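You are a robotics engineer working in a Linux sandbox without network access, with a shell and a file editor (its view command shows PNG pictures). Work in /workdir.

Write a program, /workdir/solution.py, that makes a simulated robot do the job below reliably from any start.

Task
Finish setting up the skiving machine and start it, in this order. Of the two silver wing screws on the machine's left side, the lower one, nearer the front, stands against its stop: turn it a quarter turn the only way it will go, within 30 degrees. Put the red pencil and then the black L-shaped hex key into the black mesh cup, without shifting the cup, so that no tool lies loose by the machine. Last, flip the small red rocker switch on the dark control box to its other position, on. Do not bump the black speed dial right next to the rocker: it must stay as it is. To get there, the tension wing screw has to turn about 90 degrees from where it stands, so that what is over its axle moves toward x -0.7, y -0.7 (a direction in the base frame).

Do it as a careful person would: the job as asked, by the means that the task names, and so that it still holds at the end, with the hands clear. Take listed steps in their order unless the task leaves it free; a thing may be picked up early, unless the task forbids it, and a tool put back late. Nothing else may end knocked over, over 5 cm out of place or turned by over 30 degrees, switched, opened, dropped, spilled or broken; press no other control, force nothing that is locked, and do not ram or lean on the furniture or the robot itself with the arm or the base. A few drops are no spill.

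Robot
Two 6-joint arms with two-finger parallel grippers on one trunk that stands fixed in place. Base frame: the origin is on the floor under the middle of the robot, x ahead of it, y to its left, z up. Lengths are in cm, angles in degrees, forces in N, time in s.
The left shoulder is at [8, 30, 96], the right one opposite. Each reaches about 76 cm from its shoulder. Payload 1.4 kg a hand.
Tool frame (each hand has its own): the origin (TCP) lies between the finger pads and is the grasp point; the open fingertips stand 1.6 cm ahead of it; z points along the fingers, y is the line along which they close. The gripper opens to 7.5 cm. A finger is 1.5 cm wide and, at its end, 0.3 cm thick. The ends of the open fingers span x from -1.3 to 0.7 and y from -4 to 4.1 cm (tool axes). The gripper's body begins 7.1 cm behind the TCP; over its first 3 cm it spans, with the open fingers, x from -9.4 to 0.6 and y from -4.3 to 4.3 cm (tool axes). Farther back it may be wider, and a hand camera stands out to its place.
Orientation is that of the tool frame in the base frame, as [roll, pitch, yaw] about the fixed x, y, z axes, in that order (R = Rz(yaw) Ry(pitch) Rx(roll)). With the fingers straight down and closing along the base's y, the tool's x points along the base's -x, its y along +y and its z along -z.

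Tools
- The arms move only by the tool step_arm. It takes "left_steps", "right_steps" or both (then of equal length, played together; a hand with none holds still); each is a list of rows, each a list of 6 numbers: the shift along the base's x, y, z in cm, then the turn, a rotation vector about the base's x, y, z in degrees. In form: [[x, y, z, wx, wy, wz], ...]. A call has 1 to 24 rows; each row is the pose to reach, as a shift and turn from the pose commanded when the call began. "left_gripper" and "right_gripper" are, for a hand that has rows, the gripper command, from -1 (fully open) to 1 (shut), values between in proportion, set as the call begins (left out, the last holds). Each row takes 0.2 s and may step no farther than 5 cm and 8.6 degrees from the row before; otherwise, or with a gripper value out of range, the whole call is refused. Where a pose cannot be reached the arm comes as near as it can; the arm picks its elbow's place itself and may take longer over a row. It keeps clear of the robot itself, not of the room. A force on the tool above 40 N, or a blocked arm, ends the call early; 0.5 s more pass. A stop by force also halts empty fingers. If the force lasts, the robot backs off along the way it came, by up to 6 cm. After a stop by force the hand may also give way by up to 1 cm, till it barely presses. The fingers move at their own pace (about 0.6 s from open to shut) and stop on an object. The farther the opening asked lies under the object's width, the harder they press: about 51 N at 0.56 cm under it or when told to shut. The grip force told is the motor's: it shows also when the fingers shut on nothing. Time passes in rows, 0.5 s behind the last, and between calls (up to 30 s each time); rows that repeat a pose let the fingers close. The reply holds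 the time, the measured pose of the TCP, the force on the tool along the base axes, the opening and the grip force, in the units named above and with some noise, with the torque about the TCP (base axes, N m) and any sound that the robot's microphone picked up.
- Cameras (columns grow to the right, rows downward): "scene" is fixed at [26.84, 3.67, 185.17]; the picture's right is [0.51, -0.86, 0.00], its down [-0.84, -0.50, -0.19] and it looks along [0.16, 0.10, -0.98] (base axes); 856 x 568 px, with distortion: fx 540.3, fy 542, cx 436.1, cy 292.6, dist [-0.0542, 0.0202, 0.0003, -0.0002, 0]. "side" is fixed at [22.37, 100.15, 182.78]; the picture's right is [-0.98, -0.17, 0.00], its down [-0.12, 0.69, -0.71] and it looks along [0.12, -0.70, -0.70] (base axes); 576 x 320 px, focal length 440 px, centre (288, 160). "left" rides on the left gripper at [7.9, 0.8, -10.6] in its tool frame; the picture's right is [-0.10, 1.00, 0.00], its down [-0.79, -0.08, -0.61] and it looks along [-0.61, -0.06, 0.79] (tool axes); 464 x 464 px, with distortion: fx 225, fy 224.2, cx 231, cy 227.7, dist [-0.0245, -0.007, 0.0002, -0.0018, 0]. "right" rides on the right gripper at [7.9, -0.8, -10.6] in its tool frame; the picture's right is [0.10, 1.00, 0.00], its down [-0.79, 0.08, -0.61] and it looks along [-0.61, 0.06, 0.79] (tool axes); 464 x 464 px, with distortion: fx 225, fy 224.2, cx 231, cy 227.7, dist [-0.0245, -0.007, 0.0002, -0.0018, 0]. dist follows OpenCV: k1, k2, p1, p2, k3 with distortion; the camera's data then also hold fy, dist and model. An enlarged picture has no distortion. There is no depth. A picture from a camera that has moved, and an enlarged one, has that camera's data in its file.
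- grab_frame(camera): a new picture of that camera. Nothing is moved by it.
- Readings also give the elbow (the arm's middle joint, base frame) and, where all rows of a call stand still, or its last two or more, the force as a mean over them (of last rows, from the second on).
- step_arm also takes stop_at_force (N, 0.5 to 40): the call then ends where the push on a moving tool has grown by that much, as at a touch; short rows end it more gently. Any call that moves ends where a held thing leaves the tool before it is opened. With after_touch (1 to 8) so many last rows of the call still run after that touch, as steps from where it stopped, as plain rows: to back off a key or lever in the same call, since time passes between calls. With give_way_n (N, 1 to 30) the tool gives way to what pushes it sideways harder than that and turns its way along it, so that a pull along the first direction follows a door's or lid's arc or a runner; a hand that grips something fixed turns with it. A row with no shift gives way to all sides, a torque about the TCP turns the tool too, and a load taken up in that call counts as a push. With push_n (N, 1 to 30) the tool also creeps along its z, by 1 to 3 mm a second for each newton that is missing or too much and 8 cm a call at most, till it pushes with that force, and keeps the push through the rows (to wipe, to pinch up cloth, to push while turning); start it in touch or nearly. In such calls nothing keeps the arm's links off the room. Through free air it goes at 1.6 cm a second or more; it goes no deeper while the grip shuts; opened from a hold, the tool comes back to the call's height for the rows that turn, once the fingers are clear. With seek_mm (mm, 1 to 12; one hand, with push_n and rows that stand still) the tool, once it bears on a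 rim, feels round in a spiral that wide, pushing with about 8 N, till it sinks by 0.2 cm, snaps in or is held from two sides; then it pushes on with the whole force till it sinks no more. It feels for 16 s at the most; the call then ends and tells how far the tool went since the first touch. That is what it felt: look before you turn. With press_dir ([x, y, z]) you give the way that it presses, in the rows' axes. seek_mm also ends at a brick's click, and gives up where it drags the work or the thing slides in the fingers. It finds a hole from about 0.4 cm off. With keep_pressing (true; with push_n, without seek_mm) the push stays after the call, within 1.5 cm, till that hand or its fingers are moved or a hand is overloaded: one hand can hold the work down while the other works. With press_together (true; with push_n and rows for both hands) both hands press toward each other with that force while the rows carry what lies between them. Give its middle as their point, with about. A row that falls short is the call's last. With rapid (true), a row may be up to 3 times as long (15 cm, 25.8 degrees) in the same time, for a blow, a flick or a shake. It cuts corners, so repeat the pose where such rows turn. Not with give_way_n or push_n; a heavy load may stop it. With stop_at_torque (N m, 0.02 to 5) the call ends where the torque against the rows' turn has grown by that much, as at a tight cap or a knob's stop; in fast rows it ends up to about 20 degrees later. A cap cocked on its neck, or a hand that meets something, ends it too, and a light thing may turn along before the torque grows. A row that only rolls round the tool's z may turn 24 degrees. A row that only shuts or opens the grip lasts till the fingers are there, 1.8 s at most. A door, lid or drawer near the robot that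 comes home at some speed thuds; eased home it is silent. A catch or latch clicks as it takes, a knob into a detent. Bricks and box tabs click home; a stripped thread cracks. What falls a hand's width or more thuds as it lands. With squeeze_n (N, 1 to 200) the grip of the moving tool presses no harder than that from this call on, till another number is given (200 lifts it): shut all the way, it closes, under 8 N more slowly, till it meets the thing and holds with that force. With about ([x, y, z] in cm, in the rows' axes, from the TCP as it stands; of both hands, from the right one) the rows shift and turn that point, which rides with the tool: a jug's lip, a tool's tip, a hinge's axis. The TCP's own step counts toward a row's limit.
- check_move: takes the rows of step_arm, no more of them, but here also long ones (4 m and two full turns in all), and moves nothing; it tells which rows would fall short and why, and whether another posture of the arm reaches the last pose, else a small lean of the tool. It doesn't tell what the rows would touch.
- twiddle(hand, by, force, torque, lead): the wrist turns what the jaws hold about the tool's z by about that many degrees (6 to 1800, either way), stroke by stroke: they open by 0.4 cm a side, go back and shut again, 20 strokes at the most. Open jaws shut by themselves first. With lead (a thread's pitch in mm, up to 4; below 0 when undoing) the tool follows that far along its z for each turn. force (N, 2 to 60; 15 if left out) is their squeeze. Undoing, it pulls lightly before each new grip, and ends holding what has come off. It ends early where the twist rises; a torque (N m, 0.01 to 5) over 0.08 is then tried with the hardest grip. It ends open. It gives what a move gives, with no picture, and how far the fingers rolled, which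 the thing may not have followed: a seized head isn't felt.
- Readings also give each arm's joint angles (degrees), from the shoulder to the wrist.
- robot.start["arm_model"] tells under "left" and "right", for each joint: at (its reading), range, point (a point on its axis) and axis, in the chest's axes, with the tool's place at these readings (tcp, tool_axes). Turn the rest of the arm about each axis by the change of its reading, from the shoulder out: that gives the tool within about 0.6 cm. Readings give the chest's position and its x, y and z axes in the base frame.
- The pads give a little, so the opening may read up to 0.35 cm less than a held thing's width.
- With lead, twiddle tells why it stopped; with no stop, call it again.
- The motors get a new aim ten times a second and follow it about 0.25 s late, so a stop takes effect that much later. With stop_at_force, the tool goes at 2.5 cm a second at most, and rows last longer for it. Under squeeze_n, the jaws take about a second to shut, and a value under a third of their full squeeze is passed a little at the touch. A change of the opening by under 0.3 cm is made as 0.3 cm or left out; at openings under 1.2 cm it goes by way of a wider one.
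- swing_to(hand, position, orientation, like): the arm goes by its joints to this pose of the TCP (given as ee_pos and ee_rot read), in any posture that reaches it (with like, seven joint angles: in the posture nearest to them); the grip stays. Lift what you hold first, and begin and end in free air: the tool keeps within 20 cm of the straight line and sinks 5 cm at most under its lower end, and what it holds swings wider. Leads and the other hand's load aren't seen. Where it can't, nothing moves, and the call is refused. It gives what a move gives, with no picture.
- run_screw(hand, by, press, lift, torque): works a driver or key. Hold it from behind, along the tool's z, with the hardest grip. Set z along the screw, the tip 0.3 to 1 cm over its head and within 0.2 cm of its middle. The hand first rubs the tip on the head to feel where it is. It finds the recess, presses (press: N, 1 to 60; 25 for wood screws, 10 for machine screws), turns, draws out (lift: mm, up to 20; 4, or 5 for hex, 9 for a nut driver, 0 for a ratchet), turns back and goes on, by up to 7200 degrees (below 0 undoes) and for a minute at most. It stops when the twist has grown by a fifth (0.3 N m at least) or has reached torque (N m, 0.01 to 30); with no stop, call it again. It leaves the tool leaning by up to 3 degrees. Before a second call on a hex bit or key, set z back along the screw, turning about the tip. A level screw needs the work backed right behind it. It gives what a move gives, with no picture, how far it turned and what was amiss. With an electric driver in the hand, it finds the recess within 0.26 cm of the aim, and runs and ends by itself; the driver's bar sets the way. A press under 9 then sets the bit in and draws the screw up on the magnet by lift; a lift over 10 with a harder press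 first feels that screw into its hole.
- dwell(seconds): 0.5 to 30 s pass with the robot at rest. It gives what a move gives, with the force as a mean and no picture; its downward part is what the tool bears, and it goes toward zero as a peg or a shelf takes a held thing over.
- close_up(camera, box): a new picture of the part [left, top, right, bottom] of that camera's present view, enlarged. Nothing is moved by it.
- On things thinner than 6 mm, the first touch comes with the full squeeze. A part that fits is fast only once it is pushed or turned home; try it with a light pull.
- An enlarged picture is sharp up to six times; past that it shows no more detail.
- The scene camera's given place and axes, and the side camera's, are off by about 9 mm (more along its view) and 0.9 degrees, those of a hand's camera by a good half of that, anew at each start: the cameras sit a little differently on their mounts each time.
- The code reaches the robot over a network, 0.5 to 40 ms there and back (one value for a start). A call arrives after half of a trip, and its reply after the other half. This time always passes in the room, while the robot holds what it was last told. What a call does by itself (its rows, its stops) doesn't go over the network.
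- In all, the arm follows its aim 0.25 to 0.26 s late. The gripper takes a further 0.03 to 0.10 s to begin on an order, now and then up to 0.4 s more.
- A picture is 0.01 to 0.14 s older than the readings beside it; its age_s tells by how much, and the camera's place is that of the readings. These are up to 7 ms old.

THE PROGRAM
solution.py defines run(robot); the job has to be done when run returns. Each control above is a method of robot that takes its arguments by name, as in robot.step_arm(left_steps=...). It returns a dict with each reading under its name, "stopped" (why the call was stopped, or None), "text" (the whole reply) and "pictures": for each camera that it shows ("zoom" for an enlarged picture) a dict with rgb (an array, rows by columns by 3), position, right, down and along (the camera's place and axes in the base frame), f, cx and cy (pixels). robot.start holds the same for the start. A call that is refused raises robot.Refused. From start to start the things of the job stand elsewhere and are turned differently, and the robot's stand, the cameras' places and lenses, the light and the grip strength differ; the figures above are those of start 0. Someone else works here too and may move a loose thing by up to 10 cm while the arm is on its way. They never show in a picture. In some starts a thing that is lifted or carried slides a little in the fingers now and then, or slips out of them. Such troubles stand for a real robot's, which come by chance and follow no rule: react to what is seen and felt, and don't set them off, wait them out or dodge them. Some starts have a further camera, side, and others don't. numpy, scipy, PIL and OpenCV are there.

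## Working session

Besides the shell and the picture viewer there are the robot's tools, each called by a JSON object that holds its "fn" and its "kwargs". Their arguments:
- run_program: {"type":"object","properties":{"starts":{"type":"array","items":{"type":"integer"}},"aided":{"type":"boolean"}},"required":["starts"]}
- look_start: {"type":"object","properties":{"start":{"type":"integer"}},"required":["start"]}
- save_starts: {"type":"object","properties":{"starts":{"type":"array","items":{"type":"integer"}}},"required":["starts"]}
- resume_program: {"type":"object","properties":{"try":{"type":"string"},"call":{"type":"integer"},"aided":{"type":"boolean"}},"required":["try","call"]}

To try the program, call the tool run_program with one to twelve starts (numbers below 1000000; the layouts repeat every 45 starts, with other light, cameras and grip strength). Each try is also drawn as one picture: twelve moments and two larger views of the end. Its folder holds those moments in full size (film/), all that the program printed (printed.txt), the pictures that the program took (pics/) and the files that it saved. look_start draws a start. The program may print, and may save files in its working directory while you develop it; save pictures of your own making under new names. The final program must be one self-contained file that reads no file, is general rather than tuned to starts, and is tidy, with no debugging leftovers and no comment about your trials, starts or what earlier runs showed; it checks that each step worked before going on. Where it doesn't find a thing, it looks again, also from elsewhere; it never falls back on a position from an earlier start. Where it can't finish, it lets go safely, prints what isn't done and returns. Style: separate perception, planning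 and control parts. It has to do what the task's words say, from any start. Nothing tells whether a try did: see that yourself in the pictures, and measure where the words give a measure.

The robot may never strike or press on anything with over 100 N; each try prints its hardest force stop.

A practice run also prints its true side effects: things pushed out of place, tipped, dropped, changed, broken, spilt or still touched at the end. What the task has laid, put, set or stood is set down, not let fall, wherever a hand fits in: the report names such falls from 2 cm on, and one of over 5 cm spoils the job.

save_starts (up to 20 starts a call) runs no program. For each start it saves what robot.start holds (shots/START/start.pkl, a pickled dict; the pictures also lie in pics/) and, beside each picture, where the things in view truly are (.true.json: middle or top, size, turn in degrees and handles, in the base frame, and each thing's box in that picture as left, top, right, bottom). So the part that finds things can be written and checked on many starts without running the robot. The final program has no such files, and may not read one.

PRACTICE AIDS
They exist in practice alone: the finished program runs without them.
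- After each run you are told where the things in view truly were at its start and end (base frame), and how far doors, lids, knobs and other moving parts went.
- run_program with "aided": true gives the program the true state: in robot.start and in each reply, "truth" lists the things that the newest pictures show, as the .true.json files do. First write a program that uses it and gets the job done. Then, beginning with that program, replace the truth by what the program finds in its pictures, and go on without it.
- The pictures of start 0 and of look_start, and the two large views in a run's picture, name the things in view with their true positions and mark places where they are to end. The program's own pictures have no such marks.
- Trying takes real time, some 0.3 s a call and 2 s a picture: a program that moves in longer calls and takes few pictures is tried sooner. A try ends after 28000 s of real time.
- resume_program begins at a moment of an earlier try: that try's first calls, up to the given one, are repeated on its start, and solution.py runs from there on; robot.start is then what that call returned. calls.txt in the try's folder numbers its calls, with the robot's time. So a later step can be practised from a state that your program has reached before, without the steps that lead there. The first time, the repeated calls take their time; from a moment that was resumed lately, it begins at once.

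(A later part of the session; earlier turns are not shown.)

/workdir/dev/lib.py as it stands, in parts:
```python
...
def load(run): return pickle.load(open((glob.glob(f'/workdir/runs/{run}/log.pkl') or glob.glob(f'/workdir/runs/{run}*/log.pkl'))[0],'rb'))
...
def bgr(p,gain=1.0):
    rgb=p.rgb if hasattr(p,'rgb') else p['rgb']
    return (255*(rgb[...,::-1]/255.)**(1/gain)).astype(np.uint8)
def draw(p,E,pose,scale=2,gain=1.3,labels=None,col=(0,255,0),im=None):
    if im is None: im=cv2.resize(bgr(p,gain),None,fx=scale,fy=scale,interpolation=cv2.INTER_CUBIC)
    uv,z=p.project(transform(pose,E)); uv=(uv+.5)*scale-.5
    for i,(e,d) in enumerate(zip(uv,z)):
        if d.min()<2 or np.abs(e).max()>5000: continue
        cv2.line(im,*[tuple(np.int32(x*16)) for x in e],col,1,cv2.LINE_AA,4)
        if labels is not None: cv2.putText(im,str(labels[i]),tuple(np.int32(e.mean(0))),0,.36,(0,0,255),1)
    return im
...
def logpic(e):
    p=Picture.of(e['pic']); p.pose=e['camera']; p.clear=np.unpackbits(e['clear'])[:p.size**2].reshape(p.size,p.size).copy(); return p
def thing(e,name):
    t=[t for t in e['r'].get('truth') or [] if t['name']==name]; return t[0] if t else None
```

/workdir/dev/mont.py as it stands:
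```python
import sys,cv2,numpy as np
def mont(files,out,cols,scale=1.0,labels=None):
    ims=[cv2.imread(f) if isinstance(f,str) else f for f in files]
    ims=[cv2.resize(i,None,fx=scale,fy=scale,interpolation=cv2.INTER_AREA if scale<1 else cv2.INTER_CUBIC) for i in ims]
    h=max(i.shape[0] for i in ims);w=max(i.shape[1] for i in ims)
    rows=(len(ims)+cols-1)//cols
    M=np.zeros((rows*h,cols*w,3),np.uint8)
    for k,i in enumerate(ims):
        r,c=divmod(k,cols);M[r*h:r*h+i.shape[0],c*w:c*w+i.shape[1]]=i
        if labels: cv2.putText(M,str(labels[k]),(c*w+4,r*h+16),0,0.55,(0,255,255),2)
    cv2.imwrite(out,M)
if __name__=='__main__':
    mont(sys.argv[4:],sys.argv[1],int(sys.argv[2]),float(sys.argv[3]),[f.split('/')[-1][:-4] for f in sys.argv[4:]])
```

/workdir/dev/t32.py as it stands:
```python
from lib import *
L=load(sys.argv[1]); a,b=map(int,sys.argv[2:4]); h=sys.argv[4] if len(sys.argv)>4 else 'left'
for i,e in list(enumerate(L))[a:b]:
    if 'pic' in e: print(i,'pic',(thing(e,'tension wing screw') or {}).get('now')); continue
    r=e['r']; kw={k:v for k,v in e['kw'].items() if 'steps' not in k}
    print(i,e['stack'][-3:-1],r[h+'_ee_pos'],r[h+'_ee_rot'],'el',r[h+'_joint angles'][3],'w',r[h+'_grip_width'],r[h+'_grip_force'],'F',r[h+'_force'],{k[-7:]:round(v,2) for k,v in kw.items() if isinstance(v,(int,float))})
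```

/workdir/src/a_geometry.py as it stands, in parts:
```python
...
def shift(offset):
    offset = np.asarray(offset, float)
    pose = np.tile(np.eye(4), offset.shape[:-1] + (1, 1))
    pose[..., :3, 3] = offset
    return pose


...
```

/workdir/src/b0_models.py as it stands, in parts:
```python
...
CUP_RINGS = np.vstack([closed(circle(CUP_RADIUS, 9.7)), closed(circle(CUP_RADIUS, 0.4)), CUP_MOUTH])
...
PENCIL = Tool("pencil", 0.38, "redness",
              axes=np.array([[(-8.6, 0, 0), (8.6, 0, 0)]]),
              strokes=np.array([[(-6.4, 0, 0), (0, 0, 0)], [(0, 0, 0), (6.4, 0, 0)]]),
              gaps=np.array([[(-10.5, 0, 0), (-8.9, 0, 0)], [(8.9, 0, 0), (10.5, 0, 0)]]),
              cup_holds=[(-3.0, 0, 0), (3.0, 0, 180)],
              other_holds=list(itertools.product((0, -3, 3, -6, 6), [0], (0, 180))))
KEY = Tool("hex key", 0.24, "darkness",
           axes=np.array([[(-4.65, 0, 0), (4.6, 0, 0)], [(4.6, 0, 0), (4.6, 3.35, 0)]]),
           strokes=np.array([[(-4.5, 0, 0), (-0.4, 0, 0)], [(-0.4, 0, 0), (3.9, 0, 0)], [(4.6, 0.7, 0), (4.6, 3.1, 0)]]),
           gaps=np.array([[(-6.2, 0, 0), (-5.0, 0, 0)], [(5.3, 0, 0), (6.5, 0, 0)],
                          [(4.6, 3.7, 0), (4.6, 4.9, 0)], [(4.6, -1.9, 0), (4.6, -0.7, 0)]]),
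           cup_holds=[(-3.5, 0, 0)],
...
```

{"fn": "run_program", "kwargs": {"starts": [19,8,1,5,22,3], "aided": true}}

```text
start 19: the program ran to its end; ended at 494 s after 256 calls; force stops 0; side effects: none; picture: runs/027_start19/film.png
truly, at the start (base frame, cm): tension wing screw middle [75.9, 9.5, 83.3], turned to -180.0 degrees (shut -180.0, open 180.0); pencil middle [29.1, 6.0, 78.4], turned 93.0 degrees; pen pot middle [30.6, -22.3, 82.9], turned -29.0 degrees; hex key middle [21.4, -10.8, 78.2], turned 40.0 degrees; skiver switch middle [53.2, -37.3, 83.1], turned to 9.0 degrees (shut 9.0, open -9.0); speed dial middle [53.0, -42.4, 83.4], turned to -45.0 degrees (shut -45.0, open 45.0); brown leather middle [46.4, 22.8, 78.4], turned to -0.0 degrees (shut 0.0, open 80.0); tan leather pocket middle [49.5, 23.0, 78.4], turned -86.0 degrees; chestnut leather offcut middle [51.4, -25.0, 78.1], turned -140.0 degrees; brown leather middle [52.5, 23.2, 78.4], turned to -0.0 degrees (shut 0.0, open 80.0); brown leather middle [56.5, 23.9, 78.4], turned to -0.0 degrees (shut 0.0, open 80.0); chestnut leather pocket middle [59.5, 23.5, 78.4], turned -97.0 degrees; chestnut trial strip middle [51.0, 12.5, 78.1], turned -94.0 degrees; brown leather middle [62.5, 23.1, 78.4], turned to -0.0 degrees (shut 0.0, open 80.0); gridded work mat middle [59.5, 43.5, 78.1], turned -90.0 degrees; spindle feed knob middle [60.8, -15.5, 80.8], turned to 0.0 degrees (shut -180.0, open 180.0)
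truly, at the end (base frame, cm): tension wing screw middle [75.9, 9.5, 83.3], turned to -79.5 degrees (shut -180.0, open 180.0); pencil middle [31.6, -20.9, 85.5], turned -102.0 degrees; pen pot middle [30.6, -22.3, 82.9], turned -29.0 degrees; hex key middle [31.0, -21.8, 82.5], turned -173.0 degrees; skiver switch middle [53.2, -37.3, 83.1], turned to -9.0 degrees (shut 9.0, open -9.0); speed dial middle [53.0, -42.4, 83.4], turned to -45.0 degrees (shut -45.0, open 45.0); brown leather middle [46.4, 22.8, 78.4], turned to -0.0 degrees (shut 0.0, open 80.0)
truly, parts that move: tension wing screw turns from -180 (shut) to 180 (open) degrees: -180 at the start, -180 to -79.5 on the way, -79.5 at the end; skiver switch turns from 9 (shut) to -9 (open) degrees: 9 at the start, -9 to 9 on the way, -9 at the end; speed dial turns from -45 (shut) to 45 (open) degrees: -45 at the start, -45 to -45 on the way, -45 at the end; brown leather turns from 0 (shut) to 80 (open) degrees: -0 at the start, -0 to -0 on the way, -0 at the end; brown leather turns from 0 (shut) to 80 (open) degrees: -0 at the start, -0 to -0 on the way, -0 at the end; brown leather turns from 0 (shut) to 80 (open) degrees: -0 at the start, -0 to -0 on the way, -0 at the end; brown leather turns from 0 (shut) to 80 (open) degrees: -0 at the start, -0 to -0 on the way, -0 at the end; spindle feed knob turns from -180 (shut) to 180 (open) degrees: 0 at the start, 0 to 0 on the way, 0 at the end
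All done.

start 8: the program ran to its end; ended at 502 s after 265 calls; force stops 0; side effects: none; picture: runs/027_start8/film.png
truly, at the start (base frame, cm): tension wing screw middle [75.9, 9.5, 83.3], turned to -180.0 degrees (shut -180.0, open 180.0); pencil middle [44.4, -12.9, 78.4], turned -19.0 degrees; pen pot middle [44.4, -35.7, 82.9], turned 41.0 degrees; hex key middle [22.4, -19.7, 78.2], turned -44.0 degrees; skiver switch middle [53.2, -37.3, 83.1], turned to 9.0 degrees (shut 9.0, open -9.0); speed dial middle [53.0, -42.4, 83.4], turned to -45.0 degrees (shut -45.0, open 45.0); brown leather middle [46.4, 22.8, 78.4], turned to -0.0 degrees (shut 0.0, open 80.0); tan leather pocket middle [49.5, 23.0, 78.4], turned -86.0 degrees; brown leather middle [52.5, 23.2, 78.4], turned to -0.0 degrees (shut 0.0, open 80.0); brown leather middle [56.5, 23.9, 78.4], turned to -0.0 degrees (shut 0.0, open 80.0); chestnut leather pocket middle [59.5, 23.5, 78.4], turned -97.0 degrees; chestnut trial strip middle [51.0, 12.5, 78.1], turned -94.0 degrees; brown leather middle [62.5, 23.1, 78.4], turned to -0.0 degrees (shut 0.0, open 80.0); gridded work mat middle [59.5, 43.5, 78.1], turned -90.0 degrees; chestnut leather offcut middle [55.0, -31.8, 78.1], turned -142.0 degrees; tan back panel middle [62.8, 39.5, 78.4], turned -88.0 degrees
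truly, at the end (base frame, cm): tension wing screw middle [75.9, 9.5, 83.3], turned to -75.7 degrees (shut -180.0, open 180.0); pencil middle [40.0, -27.4, 85.6], turned -75.0 degrees; pen pot middle [41.4, -28.6, 82.9], turned 43.0 degrees; hex key middle [41.4, -27.8, 83.2], turned -58.0 degrees; skiver switch middle [53.2, -37.3, 83.1], turned to -9.0 degrees (shut 9.0, open -9.0); speed dial middle [53.0, -42.4, 83.4], turned to -45.0 degrees (shut -45.0, open 45.0)
truly, parts that move: tension wing screw turns from -180 (shut) to 180 (open) degrees: -180 at the start, -180 to -75.7 on the way, -75.7 at the end; skiver switch turns from 9 (shut) to -9 (open) degrees: 9 at the start, -9 to 9 on the way, -9 at the end; speed dial turns from -45 (shut) to 45 (open) degrees: -45 at the start, -45 to -45 on the way, -45 at the end; brown leather turns from 0 (shut) to 80 (open) degrees: -0 at the start, -0 to -0 on the way, -0 at the end; brown leather turns from 0 (shut) to 80 (open) degrees: -0 at the start, -0 to -0 on the way, -0 at the end; brown leather turns from 0 (shut) to 80 (open) degrees: -0 at the start, -0 to -0 on the way, -0 at the end; brown leather turns from 0 (shut) to 80 (open) degrees: -0 at the start, -0 to -0 on the way, -0 at the end; spindle feed knob turns from -180 (shut) to 180 (open) degrees: 0 at the start, 0 to 0 on the way, 0 at the end
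All done.

start 1: the program ran to its end; ended at 701 s after 346 calls; force stops 0; side effects: none; picture: runs/027_start1/film.png
truly, at the start (base frame, cm): tension wing screw middle [75.9, 14.5, 83.3], turned to -180.0 degrees (shut -180.0, open 180.0); pencil middle [26.2, 15.5, 78.4], turned -24.0 degrees; pen pot middle [33.7, -24.2, 82.9], turned -158.0 degrees; hex key middle [20.3, 0.9, 78.2], turned -101.0 degrees; skiver switch middle [53.2, -32.3, 83.1], turned to 9.0 degrees (shut 9.0, open -9.0); speed dial middle [53.0, -37.4, 83.4], turned to -45.0 degrees (shut -45.0, open 45.0); brown leather middle [46.4, 27.8, 78.4], turned to -0.0 degrees (shut 0.0, open 80.0); tan leather pocket middle [49.5, 28.0, 78.4], turned -86.0 degrees; chestnut leather offcut middle [45.3, -20.0, 78.1], turned -140.0 degrees; brown leather middle [52.5, 28.2, 78.4], turned to -0.0 degrees (shut 0.0, open 80.0); brown leather middle [56.5, 28.9, 78.4], turned to -0.0 degrees (shut 0.0, open 80.0); chestnut trial strip middle [51.0, 17.5, 78.1], turned -94.0 degrees; chestnut leather pocket middle [59.5, 28.5, 78.4], turned -97.0 degrees; tan leather offcut middle [43.8, 8.0, 78.1], turned -60.0 degrees; brown leather middle [62.5, 28.1, 78.4], turned to -0.0 degrees (shut 0.0, open 80.0); roller tilt knob middle [60.9, 12.3, 82.9], turned to 0.0 degrees (shut -180.0, open 180.0)
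truly, at the end (base frame, cm): tension wing screw middle [75.9, 14.5, 83.3], turned to -80.8 degrees (shut -180.0, open 180.0); pencil middle [32.5, -23.1, 85.6], turned 120.0 degrees; pen pot middle [33.7, -24.2, 82.9], turned -158.0 degrees; hex key middle [20.3, 0.9, 78.2], turned -101.0 degrees; skiver switch middle [53.2, -32.3, 83.1], turned to 9.0 degrees (shut 9.0, open -9.0); speed dial middle [53.0, -37.4, 83.4], turned to -45.0 degrees (shut -45.0, open 45.0); brown leather middle [46.5, 27.8, 78.4], turned to -0.0 degrees (shut 0.0, open 80.0); burnishing wheel middle [63.0, -50.8, 87.5], turned to 0.0 degrees (shut 0.0, open 360.0)
truly, parts that move: tension wing screw turns from -180 (shut) to 180 (open) degrees: -180 at the start, -180 to -80.8 on the way, -80.8 at the end; skiver switch turns from 9 (shut) to -9 (open) degrees: 9 at the start, 9 to 9 on the way, 9 at the end; speed dial turns from -45 (shut) to 45 (open) degrees: -45 at the start, -45 to -45 on the way, -45 at the end; brown leather turns from 0 (shut) to 80 (open) degrees: -0 at the start, -0 to -0 on the way, -0 at the end; brown leather turns from 0 (shut) to 80 (open) degrees: -0 at the start, -0 to -0 on the way, -0 at the end; brown leather turns from 0 (shut) to 80 (open) degrees: -0 at the start, -0 to -0 on the way, 0 at the end; brown leather turns from 0 (shut) to 80 (open) degrees: -0 at the start, -0 to -0 on the way, 0 at the end; roller tilt knob turns from -180 (shut) to 180 (open) degrees: 0 at the start, 0 to 0 on the way, 0 at the end
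Stopped: the hex key does not get into the cup. Not done: putting the hex key into the cup, switching the machine on.

start 5: the program ran to its end; ended at 447 s after 240 calls; force stops 0; side effects: none; picture: runs/027_start5/film.png
truly, at the start (base frame, cm): tension wing screw middle [57.5, 56.9, 83.3], turned to -180.0 degrees (shut -180.0, open 180.0); pencil middle [22.3, 21.8, 78.4], turned -151.0 degrees; pen pot middle [48.5, -0.4, 82.9], turned 120.0 degrees; hex key middle [32.0, 5.3, 78.2], turned -141.0 degrees; skiver switch middle [74.6, 7.7, 83.1], turned to 9.0 degrees (shut 9.0, open -9.0); speed dial middle [78.1, 4.0, 83.4], turned to -45.0 degrees (shut -45.0, open 45.0); tan back panel middle [27.1, 68.8, 78.4], turned -43.0 degrees; gridded work mat middle [21.9, 69.3, 78.1], turned -45.0 degrees; brown leather middle [33.6, 53.3, 78.4], turned to -0.0 degrees (shut 0.0, open 80.0); brown leather middle [31.3, 50.0, 78.4], turned to -0.0 degrees (shut 0.0, open 80.0); chestnut leather pocket middle [36.1, 55.2, 78.4], turned -52.0 degrees; tan leather pocket middle [29.3, 47.7, 78.4], turned -41.0 degrees; brown leather middle [38.4, 57.0, 78.4], turned to -0.0 degrees (shut 0.0, open 80.0); brown leather middle [27.3, 45.4, 78.4], turned to -0.0 degrees (shut 0.0, open 80.0); brown leather middle [41.7, 59.4, 78.4], turned to 0.0 degrees (shut 0.0, open 80.0); black leather middle [38.0, 70.6, 78.4], turned to 0.0 degrees (shut 0.0, open 80.0)
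truly, at the end (base frame, cm): tension wing screw middle [57.5, 56.9, 83.3], turned to -91.0 degrees (shut -180.0, open 180.0); pencil middle [49.0, 0.2, 85.6], turned -72.0 degrees; pen pot middle [50.3, -1.0, 82.9], turned 138.0 degrees; hex key middle [50.3, 0.3, 82.8], turned -9.0 degrees; skiver switch middle [74.6, 7.7, 83.1], turned to -9.0 degrees (shut 9.0, open -9.0); speed dial middle [78.1, 4.0, 83.4], turned to -45.0 degrees (shut -45.0, open 45.0); foot lift lever middle [57.7, 44.5, 103.7], turned to -0.0 degrees (shut 0.0, open 60.0); thickness dial middle [65.8, 47.1, 108.0], turned to 0.0 degrees (shut -60.0, open 120.0); brown leather middle [53.6, 42.4, 87.9], turned to 0.6 degrees (shut 0.0, open 80.0); tan leather pocket middle [55.6, 44.4, 89.2], turned -45.0 degrees; presser foot middle [62.5, 45.1, 95.3], slid to 0.06 (shut 0.0, open 0.8); brown leather middle [57.5, 46.3, 90.4], turned to -0.5 degrees (shut 0.0, open 80.0); roller tilt knob middle [48.5, 44.7, 82.9], turned to 0.0 degrees (shut -180.0, open 180.0); small knurled knob middle [54.2, 40.6, 83.9], turned to 0.0 degrees (shut -180.0, open 180.0); emery roller middle [61.0, 44.8, 88.7], turned to 1054.2 degrees (shut 0.0, open 360.0); chestnut trial strip middle [37.8, 41.4, 78.1], turned -49.0 degrees
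truly, parts that move: tension wing screw turns from -180 (shut) to 180 (open) degrees: -180 at the start, -180 to -91 on the way, -91 at the end; skiver switch turns from 9 (shut) to -9 (open) degrees: 9 at the start, -9 to 9 on the way, -9 at the end; speed dial turns from -45 (shut) to 45 (open) degrees: -45 at the start, -45 to -45 on the way, -45 at the end; brown leather turns from 0 (shut) to 80 (open) degrees: -0 at the start, -0 to -0 on the way, -0 at the end; brown leather turns from 0 (shut) to 80 (open) degrees: -0 at the start, -0 to -0 on the way, -0 at the end; brown leather turns from 0 (shut) to 80 (open) degrees: -0 at the start, -0 to -0 on the way, -0 at the end; brown leather turns from 0 (shut) to 80 (open) degrees: -0 at the start, -0 to -0 on the way, -0 at the end; brown leather turns from 0 (shut) to 80 (open) degrees: 0 at the start, 0 to 0 on the way, 0 at the end
All done.

start 22: the program ran to its end; ended at 536 s after 269 calls; force stops 0; side effects: none; picture: runs/027_start22/film.png
truly, at the start (base frame, cm): tension wing screw middle [43.4, 71.0, 83.3], turned to -180.0 degrees (shut -180.0, open 180.0); pencil middle [22.9, 39.3, 78.4], turned -22.0 degrees; pen pot middle [50.4, 26.5, 82.9], turned 153.0 degrees; hex key middle [20.2, 23.4, 78.2], turned 50.0 degrees; skiver switch middle [60.4, 21.8, 83.1], turned to 9.0 degrees (shut 9.0, open -9.0); speed dial middle [63.9, 18.1, 83.4], turned to -45.0 degrees (shut -45.0, open 45.0); brown leather middle [17.2, 64.1, 78.4], turned to -0.0 degrees (shut 0.0, open 80.0); tan leather pocket middle [15.2, 61.9, 78.4], turned -41.0 degrees; brown leather middle [19.5, 67.4, 78.4], turned to -0.0 degrees (shut 0.0, open 80.0); chestnut trial strip middle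 [23.7, 55.5, 78.1], turned -49.0 degrees; brown leather middle [13.2, 59.6, 78.4], turned to -0.0 degrees (shut 0.0, open 80.0); chestnut leather pocket middle [21.9, 69.3, 78.4], turned -52.0 degrees; brown leather middle [24.3, 71.1, 78.4], turned to -0.0 degrees (shut 0.0, open 80.0); roller tilt knob middle [34.4, 58.8, 82.9], turned to 0.0 degrees (shut -180.0, open 180.0); roller height knob middle [34.6, 59.0, 80.1], turned to 0.0 degrees (shut -180.0, open 180.0); brown leather middle [27.5, 73.5, 78.4], turned to 0.0 degrees (shut 0.0, open 80.0)
truly, at the end (base frame, cm): tension wing screw middle [43.4, 71.0, 83.3], turned to -91.3 degrees (shut -180.0, open 180.0); pencil middle [47.2, 32.1, 85.6], turned -118.0 degrees; pen pot middle [47.6, 33.8, 82.9], turned 158.0 degrees; hex key middle [47.6, 33.8, 82.0], turned 159.0 degrees; skiver switch middle [60.5, 21.9, 83.1], turned to -9.0 degrees (shut 9.0, open -9.0); speed dial middle [63.9, 18.1, 83.4], turned to -45.0 degrees (shut -45.0, open 45.0); foot lift lever middle [43.6, 58.7, 103.7], turned to -0.0 degrees (shut 0.0, open 60.0); thickness dial middle [51.6, 61.2, 108.0], turned to 0.0 degrees (shut -60.0, open 120.0); presser foot middle [48.3, 59.3, 95.3], slid to 0.06 (shut 0.0, open 0.8); brown leather middle [39.5, 56.5, 87.9], turned to 0.6 degrees (shut 0.0, open 80.0); tan leather pocket middle [41.5, 58.5, 89.2], turned -45.0 degrees; brown leather middle [43.4, 60.4, 90.4], turned to -0.5 degrees (shut 0.0, open 80.0); emery roller middle [46.9, 58.9, 88.7], turned to 1128.8 degrees (shut 0.0, open 360.0); small knurled knob middle [40.0, 54.7, 83.9], turned to 0.0 degrees (shut -180.0, open 180.0); edge guide middle [50.3, 65.2, 91.8], slid to 0.0 (shut 0.0, open 0.5); wide knurled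 knob middle [46.6, 46.9, 81.3], turned to 0.0 degrees (shut -180.0, open 180.0)
truly, parts that move: tension wing screw turns from -180 (shut) to 180 (open) degrees: -180 at the start, -180 to -91.3 on the way, -91.3 at the end; skiver switch turns from 9 (shut) to -9 (open) degrees: 9 at the start, -9 to 9 on the way, -9 at the end; speed dial turns from -45 (shut) to 45 (open) degrees: -45 at the start, -45 to -45 on the way, -45 at the end; brown leather turns from 0 (shut) to 80 (open) degrees: -0 at the start, -0 to -0 on the way, -0 at the end; brown leather turns from 0 (shut) to 80 (open) degrees: -0 at the start, -0 to -0 on the way, -0 at the end; brown leather turns from 0 (shut) to 80 (open) degrees: -0 at the start, -0 to -0 on the way, -0 at the end; brown leather turns from 0 (shut) to 80 (open) degrees: -0 at the start, -0 to -0 on the way, -0 at the end; roller tilt knob turns from -180 (shut) to 180 (open) degrees: 0 at the start, 0 to 0 on the way, 0 at the end
All done.

start 3: the program ran to its end; ended at 614 s after 314 calls; force stops 0; side effects: none; picture: runs/027_start3/film.png
truly, at the start (base frame, cm): tension wing screw middle [75.9, 14.5, 83.3], turned to -180.0 degrees (shut -180.0, open 180.0); pencil middle [36.5, 12.6, 78.4], turned 80.0 degrees; pen pot middle [46.4, -26.7, 82.9], turned -143.0 degrees; hex key middle [25.2, -13.9, 78.2], turned 94.0 degrees; skiver switch middle [53.2, -32.3, 83.1], turned to 9.0 degrees (shut 9.0, open -9.0); speed dial middle [53.0, -37.4, 83.4], turned to -45.0 degrees (shut -45.0, open 45.0); brown leather middle [46.4, 27.8, 78.4], turned to -0.0 degrees (shut 0.0, open 80.0); tan leather pocket middle [49.5, 28.0, 78.4], turned -86.0 degrees; brown leather middle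 [52.5, 28.2, 78.4], turned to -0.0 degrees (shut 0.0, open 80.0); brown leather middle [56.5, 28.9, 78.4], turned to -0.0 degrees (shut 0.0, open 80.0); chestnut trial strip middle [51.0, 17.5, 78.1], turned -94.0 degrees; chestnut leather pocket middle [59.5, 28.5, 78.4], turned -97.0 degrees; chestnut leather offcut middle [58.1, -20.0, 78.1], turned -140.0 degrees; brown leather middle [62.5, 28.1, 78.4], turned to -0.0 degrees (shut 0.0, open 80.0); roller tilt knob middle [60.9, 12.3, 82.9], turned to 0.0 degrees (shut -180.0, open 180.0); brown leather middle [66.5, 27.5, 78.4], turned to 0.0 degrees (shut 0.0, open 80.0)
truly, at the end (base frame, cm): tension wing screw middle [75.9, 14.5, 83.3], turned to -87.9 degrees (shut -180.0, open 180.0); pencil middle [44.6, -25.8, 85.8], turned 117.0 degrees; pen pot middle [46.4, -26.6, 82.9], turned -143.0 degrees; hex key middle [45.9, -25.6, 82.8], turned 8.0 degrees; skiver switch middle [53.2, -32.3, 83.1], turned to -9.0 degrees (shut 9.0, open -9.0); speed dial middle [53.0, -37.4, 83.4], turned to -45.0 degrees (shut -45.0, open 45.0); brown leather middle [46.5, 27.8, 78.4], turned to -0.0 degrees (shut 0.0, open 80.0)
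truly, parts that move: tension wing screw turns from -180 (shut) to 180 (open) degrees: -180 at the start, -180 to -75.3 on the way, -87.9 at the end; skiver switch turns from 9 (shut) to -9 (open) degrees: 9 at the start, -9 to 9 on the way, -9 at the end; speed dial turns from -45 (shut) to 45 (open) degrees: -45 at the start, -45 to -45 on the way, -45 at the end; brown leather turns from 0 (shut) to 80 (open) degrees: -0 at the start, -0 to -0 on the way, -0 at the end; brown leather turns from 0 (shut) to 80 (open) degrees: -0 at the start, -0 to -0 on the way, -0 at the end; brown leather turns from 0 (shut) to 80 (open) degrees: -0 at the start, -0 to -0 on the way, -0 at the end; brown leather turns from 0 (shut) to 80 (open) degrees: -0 at the start, -0 to -0 on the way, -0 at the end; roller tilt knob turns from -180 (shut) to 180 (open) degrees: 0 at the start, 0 to 0 on the way, 0 at the end
All done.
```

```bash
cd /workdir && sed -n '/put_away hex/,$p' runs/027_start1/trace.txt | cut -c1-170 | head -32; echo; sed -n '/put_away pencil/,/put_away hex/p' runs/027_start5/trace.txt | cut -c1-170 | grep -v hold
```

```text
162  > put_away hex key
166   spot L hex key = <[18.8  0.8 78.2] -101> (0.94 0.89) T[20.3, 0.9, 78.2] -101.0 0
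170   spot L hex key = None (0.73 0.67 0.73) T[20.3, 0.9, 78.2] -101.0 0
172   spot L hex key = <[18.7  0.5 78.2] -99> (0.82) T[20.3, 0.9, 78.2] -101.0 0
176   spot R cup = <[ 33.6 -24.1  78.7] 0> (77/0.85) T[33.7, -24.2, 82.9] -158.0 0
176   plan_handling hex key = (L [  4.6   2.4 -90.    0.    0.    0. ] <[33.7 -1.4 78.8] 125> 3.89) 
176   > pick_up L hex key [  4.6   2.4 -90.    0.    0.    0. ]
180    spot L hex key = <[18.6  1.  78.2] -101> (0.87) T[20.3, 0.9, 78.2] -101.0 0
183    spot L hex key = None (0.37 0.19) T[20.3, 0.9, 78.2] -101.0 0
183    !! pick_up the hex key is not where it was
183   setback the hex key is not where it was
183   > recover L hex key
189   spot L hex key = <[18.7  0.7 78.2] -99> (0.98) T[20.3, 0.9, 78.2] -101.0 0
193   spot R cup = <[ 33.7 -24.1  78.7] 0> (77/0.84) T[33.7, -24.2, 82.9] -158.0 0
193   plan_handling hex key = (L [  4.6   2.4 -90.    0.    0.    0. ] <[32.1  1.1 78.8] 120> 3.76) 
193   > pick_up L hex key [  4.6   2.4 -90.    0.    0.    0. ]
197    spot L hex key = <[18.6  1.1 78.2] -101> (0.89) T[20.3, 0.9, 78.2] -101.0 0
200    spot L hex key = None (0.38 0.16) T[20.3, 0.9, 78.2] -101.0 0
200    !! pick_up the hex key is not where it was
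200   setback the hex key is not where it was
200   > recover L hex key
206   spot L hex key = <[18.7  0.6 78.2] -99> (0.98) T[20.3, 0.9, 78.2] -101.0 0
210   spot R cup = <[ 33.7 -24.1  78.7] 0> (76/0.83) T[33.7, -24.2, 82.9] -158.0 0
210   plan_handling hex key = (L [  4.6   2.4 -90.    0.    0.    0. ] <[32.2  8.  78.8] 118> 3.84) 
210   > pick_up L hex key [  4.6   2.4 -90.    0.    0.    0. ]
214    spot L hex key = <[18.6  1.  78.2] -100> (0.87) T[20.3, 0.9, 78.2] -101.0 0
217    spot L hex key = None (0.38 0.23) T[20.3, 0.9, 78.2] -101.0 0
217    !! pick_up the hex key is not where it was
217   setback the hex key is not where it was
217   > recover L hex key
223   spot L hex key = <[18.7  0.5 78.2] -100> (0.88) T[20.3, 0.9, 78.2] -101.0 0
227   spot R cup = <[ 33.6 -24.1  78.7] 0> (77/0.84) T[33.7, -24.2, 82.9] -158.0 0

89  > put_away pencil
93   spot L pencil = <[22.1 21.7 78.4] -149> (0.89 0.89) T[22.3, 21.8, 78.4] -151.0 0
95   spot L pencil = <[21.7 21.7 78.4] -149> (0.99) T[22.3, 21.8, 78.4] -151.0 0
98   spot R cup = <[47.7 -0.8 78.1] 0> (79/0.88) T[48.5, -0.4, 82.9] 120.0 0
98   plan_handling pencil = (L [-3.  0.  0. 20.  0.  0.] None 0.00) 
98   > pick_up L pencil [-3.  0.  0. 20.  0.  0.]
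101    spot L pencil = <[21.5 21.9 78.4] -150> (0.99) T[22.3, 21.8, 78.4] -151.0 0
103    spot L pencil = <[21.7 21.7 78.4] -150> (0.98) T[22.3, 21.8, 78.4] -151.0 0
105    come_down L <[24.8 23.4 79.4] -150> = None <[24.9 23.5 80.1] -150> aim-[-0.1 -0.1 -0.1] w3.12 F[0.8 0.5 0.1]
109   > insert L pencil
113    spot L cup = <[47.7 -0.5 78.9] 0> (67/0.73) T[48.5, -0.4, 82.9] 120.0 0
114     insertion (<[47.3 -1.5 92. ] 114> 11.30 0.00) dip 28.0 gap 0.5
124    lower_into_cup L pencil = False ((13/1.00 [-0.  -0.3  0. ]) (11/0.44 [0.2 0.  0.4]))
128    spot L cup = <[49.1 -1.1 79. ] 0> (64/0.70) T[50.3, -1.0, 82.9] 138.0 0
129     insertion (<[48.3 -1.6 92.2] 93> 11.29 0.00) dip 32.0 gap 0.5
142    lower_into_cup L pencil = True ((9/0.60 [ 0.3  0.  -0.1]) (17/0.74 [ 0.5 -0.1 -0.3]) (28/0.85 [ 0.5 -0.3 -0.4]))
151    spot R cup = <[49.6 -1.  78.6] 0> (76/0.84) T[50.3, -1.0, 82.9] 138.0 0
155    spot R cup = <[50.1 -1.3 78.5] 0> (79/0.85) T[50.3, -1.0, 82.9] 138.0 0
156   look_into_cup pencil = True (0.92 0.92) [-0.6  1.6  7.5] T[49.5, 0.4, 85.5] -78.0 119 T[50.3, -1.0, 82.9] 138.0 0
156  > put_away hex key
```

```bash
cd /workdir && cat > dev/t34.py <<'E'
from lib import *
run=sys.argv[1]; L=load(run); ims=[];tags=[]
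for i in map(int,sys.argv[4:]):
    e=L[i]
    if 'pic' not in e: print(i,'no pic'); continue
    p=logpic(e); im=bgr(p,1.3); im[p.clear==0]//=2
    for n,t in (('hex key',KEY),('pencil',PENCIL)):
        if n in e['seen']: im=draw(p,t.axes,shift((.5,.5,0))@e['seen'][n],scale=1,im=im)
    if 'cup' in e['seen']: im=draw(p,CUP_RINGS,e['seen']['cup'],scale=1,im=im)
    ims.append(cv2.resize(im,(464,464))); tags.append(str(i)); print(i,e['stack'][-4:-2],[(n,t['centre'],t['yaw']) for n in ('pen pot','pencil','hex key') if (t:=thing(e,n))])
mont(ims,'/workdir/v/a.png',int(sys.argv[2]),float(sys.argv[3]),tags)
E
python3 dev/t34.py 027_start1 4 0.8 167 168 169 171 179 181 182 188; cp v/a.png v/b.png; python3 dev/t34.py 027_start5 4 0.7 $(seq 112 127); python3 dev/t32.py 027_start5 112 127 | cut -c1-170
```

```text
167 ['spot', 'look'] [('pen pot', [33.7, -24.2, 82.9], -158.0), ('pencil', [32.5, -23.1, 85.6], 120.0), ('hex key', [20.3, 0.9, 78.2], -101.0)]
168 ['spot', 'look'] [('pen pot', [33.7, -24.2, 82.9], -158.0), ('pencil', [32.5, -23.1, 85.6], 120.0), ('hex key', [20.3, 0.9, 78.2], -101.0)]
169 ['spot', 'look'] [('pen pot', [33.7, -24.2, 82.9], -158.0), ('pencil', [32.5, -23.1, 85.6], 120.0), ('hex key', [20.3, 0.9, 78.2], -101.0)]
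171 ['spot', 'look'] [('pen pot', [33.7, -24.2, 82.9], -158.0), ('pencil', [32.5, -23.1, 85.6], 120.0), ('hex key', [20.3, 0.9, 78.2], -101.0)]
179 ['spot', 'look'] [('pen pot', [33.7, -24.2, 82.9], -158.0), ('pencil', [32.5, -23.1, 85.6], 120.0), ('hex key', [20.3, 0.9, 78.2], -101.0)]
181 ['spot', 'look'] [('pen pot', [33.7, -24.2, 82.9], -158.0), ('pencil', [32.5, -23.1, 85.6], 120.0), ('hex key', [20.3, 0.9, 78.2], -101.0)]
182 ['spot', 'look'] [('pen pot', [33.7, -24.2, 82.9], -158.0), ('pencil', [32.5, -23.1, 85.6], 120.0), ('hex key', [20.3, 0.9, 78.2], -101.0)]
188 ['spot', 'look'] [('pen pot', [33.7, -24.2, 82.9], -158.0), ('pencil', [32.5, -23.1, 85.6], 120.0), ('hex key', [20.3, 0.9, 78.2], -101.0)]
112 ['spot', 'look'] [('pen pot', [48.5, -0.4, 82.9], 120.0), ('pencil', [46.0, 2.9, 91.9], -113.0), ('hex key', [32.0, 5.3, 78.2], -141.0)]
113 ['insert', 'holds'] [('pen pot', [48.5, -0.4, 82.9], 120.0), ('pencil', [46.0, 2.9, 91.9], -113.0), ('hex key', [32.0, 5.3, 78.2], -141.0)]
114 no pic
115 no pic
116 ['lower_into_cup', 'holds'] [('pen pot', [48.5, -0.4, 82.9], 120.0), ('pencil', [49.8, -2.1, 98.1], 15.0), ('hex key', [32.0, 5.3, 78.2], -141.0)]
117 ['insert', 'lower_into_cup'] [('pen pot', [48.5, -0.4, 82.9], 120.0), ('pencil', [49.8, -2.1, 98.1], 15.0), ('hex key', [32.0, 5.3, 78.2], -141.0)]
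118 no pic
119 ['lower_into_cup', 'holds'] [('pen pot', [48.6, -0.5, 82.9], 120.0), ('pencil', [49.9, -2.2, 96.2], 9.0), ('hex key', [32.0, 5.3, 78.2], -141.0)]
120 ['insert', 'lower_into_cup'] [('pen pot', [48.6, -0.5, 82.9], 120.0), ('pencil', [49.9, -2.2, 96.2], 9.0), ('hex key', [32.0, 5.3, 78.2], -141.0)]
121 no pic
122 ['lower_into_cup', 'holds'] [('pen pot', [50.3, -1.0, 82.9], 138.0), ('pencil', [50.2, -2.3, 91.3], 9.0), ('hex key', [32.0, 5.3, 78.2], -141.0)]
123 ['insert', 'lower_into_cup'] [('pen pot', [50.3, -1.0, 82.9], 138.0), ('pencil', [50.1, -2.3, 91.3], 9.0), ('hex key', [32.0, 5.3, 78.2], -141.0)]
124 no pic
125 no pic
126 no pic
127 ['spot', 'look'] [('pen pot', [50.3, -1.0, 82.9], 138.0), ('pencil', [43.6, 1.5, 91.9], 39.0), ('hex key', [32.0, 5.3, 78.2], -141.0)]
112 pic -91.0
113 pic -91.0
114 ['swing', 'play'] [48.06, -4.17, 108.73] [-139.2, 61.1, 177.7] el 89.6 w 0.57 33.8 F [5.2, -3.4, 2.6] {}
115 ['swing', 'play'] [47.75, -1.85, 102.99] [159.4, 60.4, 114.5] el 98.6 w 0.57 34.0 F [4.7, -3.2, 1.7] {}
116 pic -91.0
117 pic -91.0
118 ['follow', 'play'] [47.72, -1.82, 100.93] [157.7, 61.8, 113.0] el 104.5 w 0.57 34.2 F [-2.4, 1.7, 1.4] {}
119 pic -91.0
120 pic -91.0
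121 ['follow', 'play'] [47.92, -1.89, 96.08] [156.0, 62.1, 111.3] el 111.7 w 0.57 34.1 F [-0.1, -0.4, 0.1] {}
122 pic -91.0
123 pic -91.0
124 ['follow', 'play'] [47.7, -1.67, 100.53] [158.4, 60.1, 113.4] el 103.4 w 0.57 33.6 F [0.8, -0.6, -2.5] {}
125 ['swing', 'play'] [46.87, 0.64, 101.89] [141.4, 41.9, 94.6] el 97.4 w 0.57 34.2 F [-0.2, -0.3, -1.4] {}
126 ['swing', 'play'] [39.93, -0.95, 94.56] [149.3, -13.7, 57.0] el 95.3 w 0.57 34.1 F [-2.5, 3.7, -0.7] {}
```

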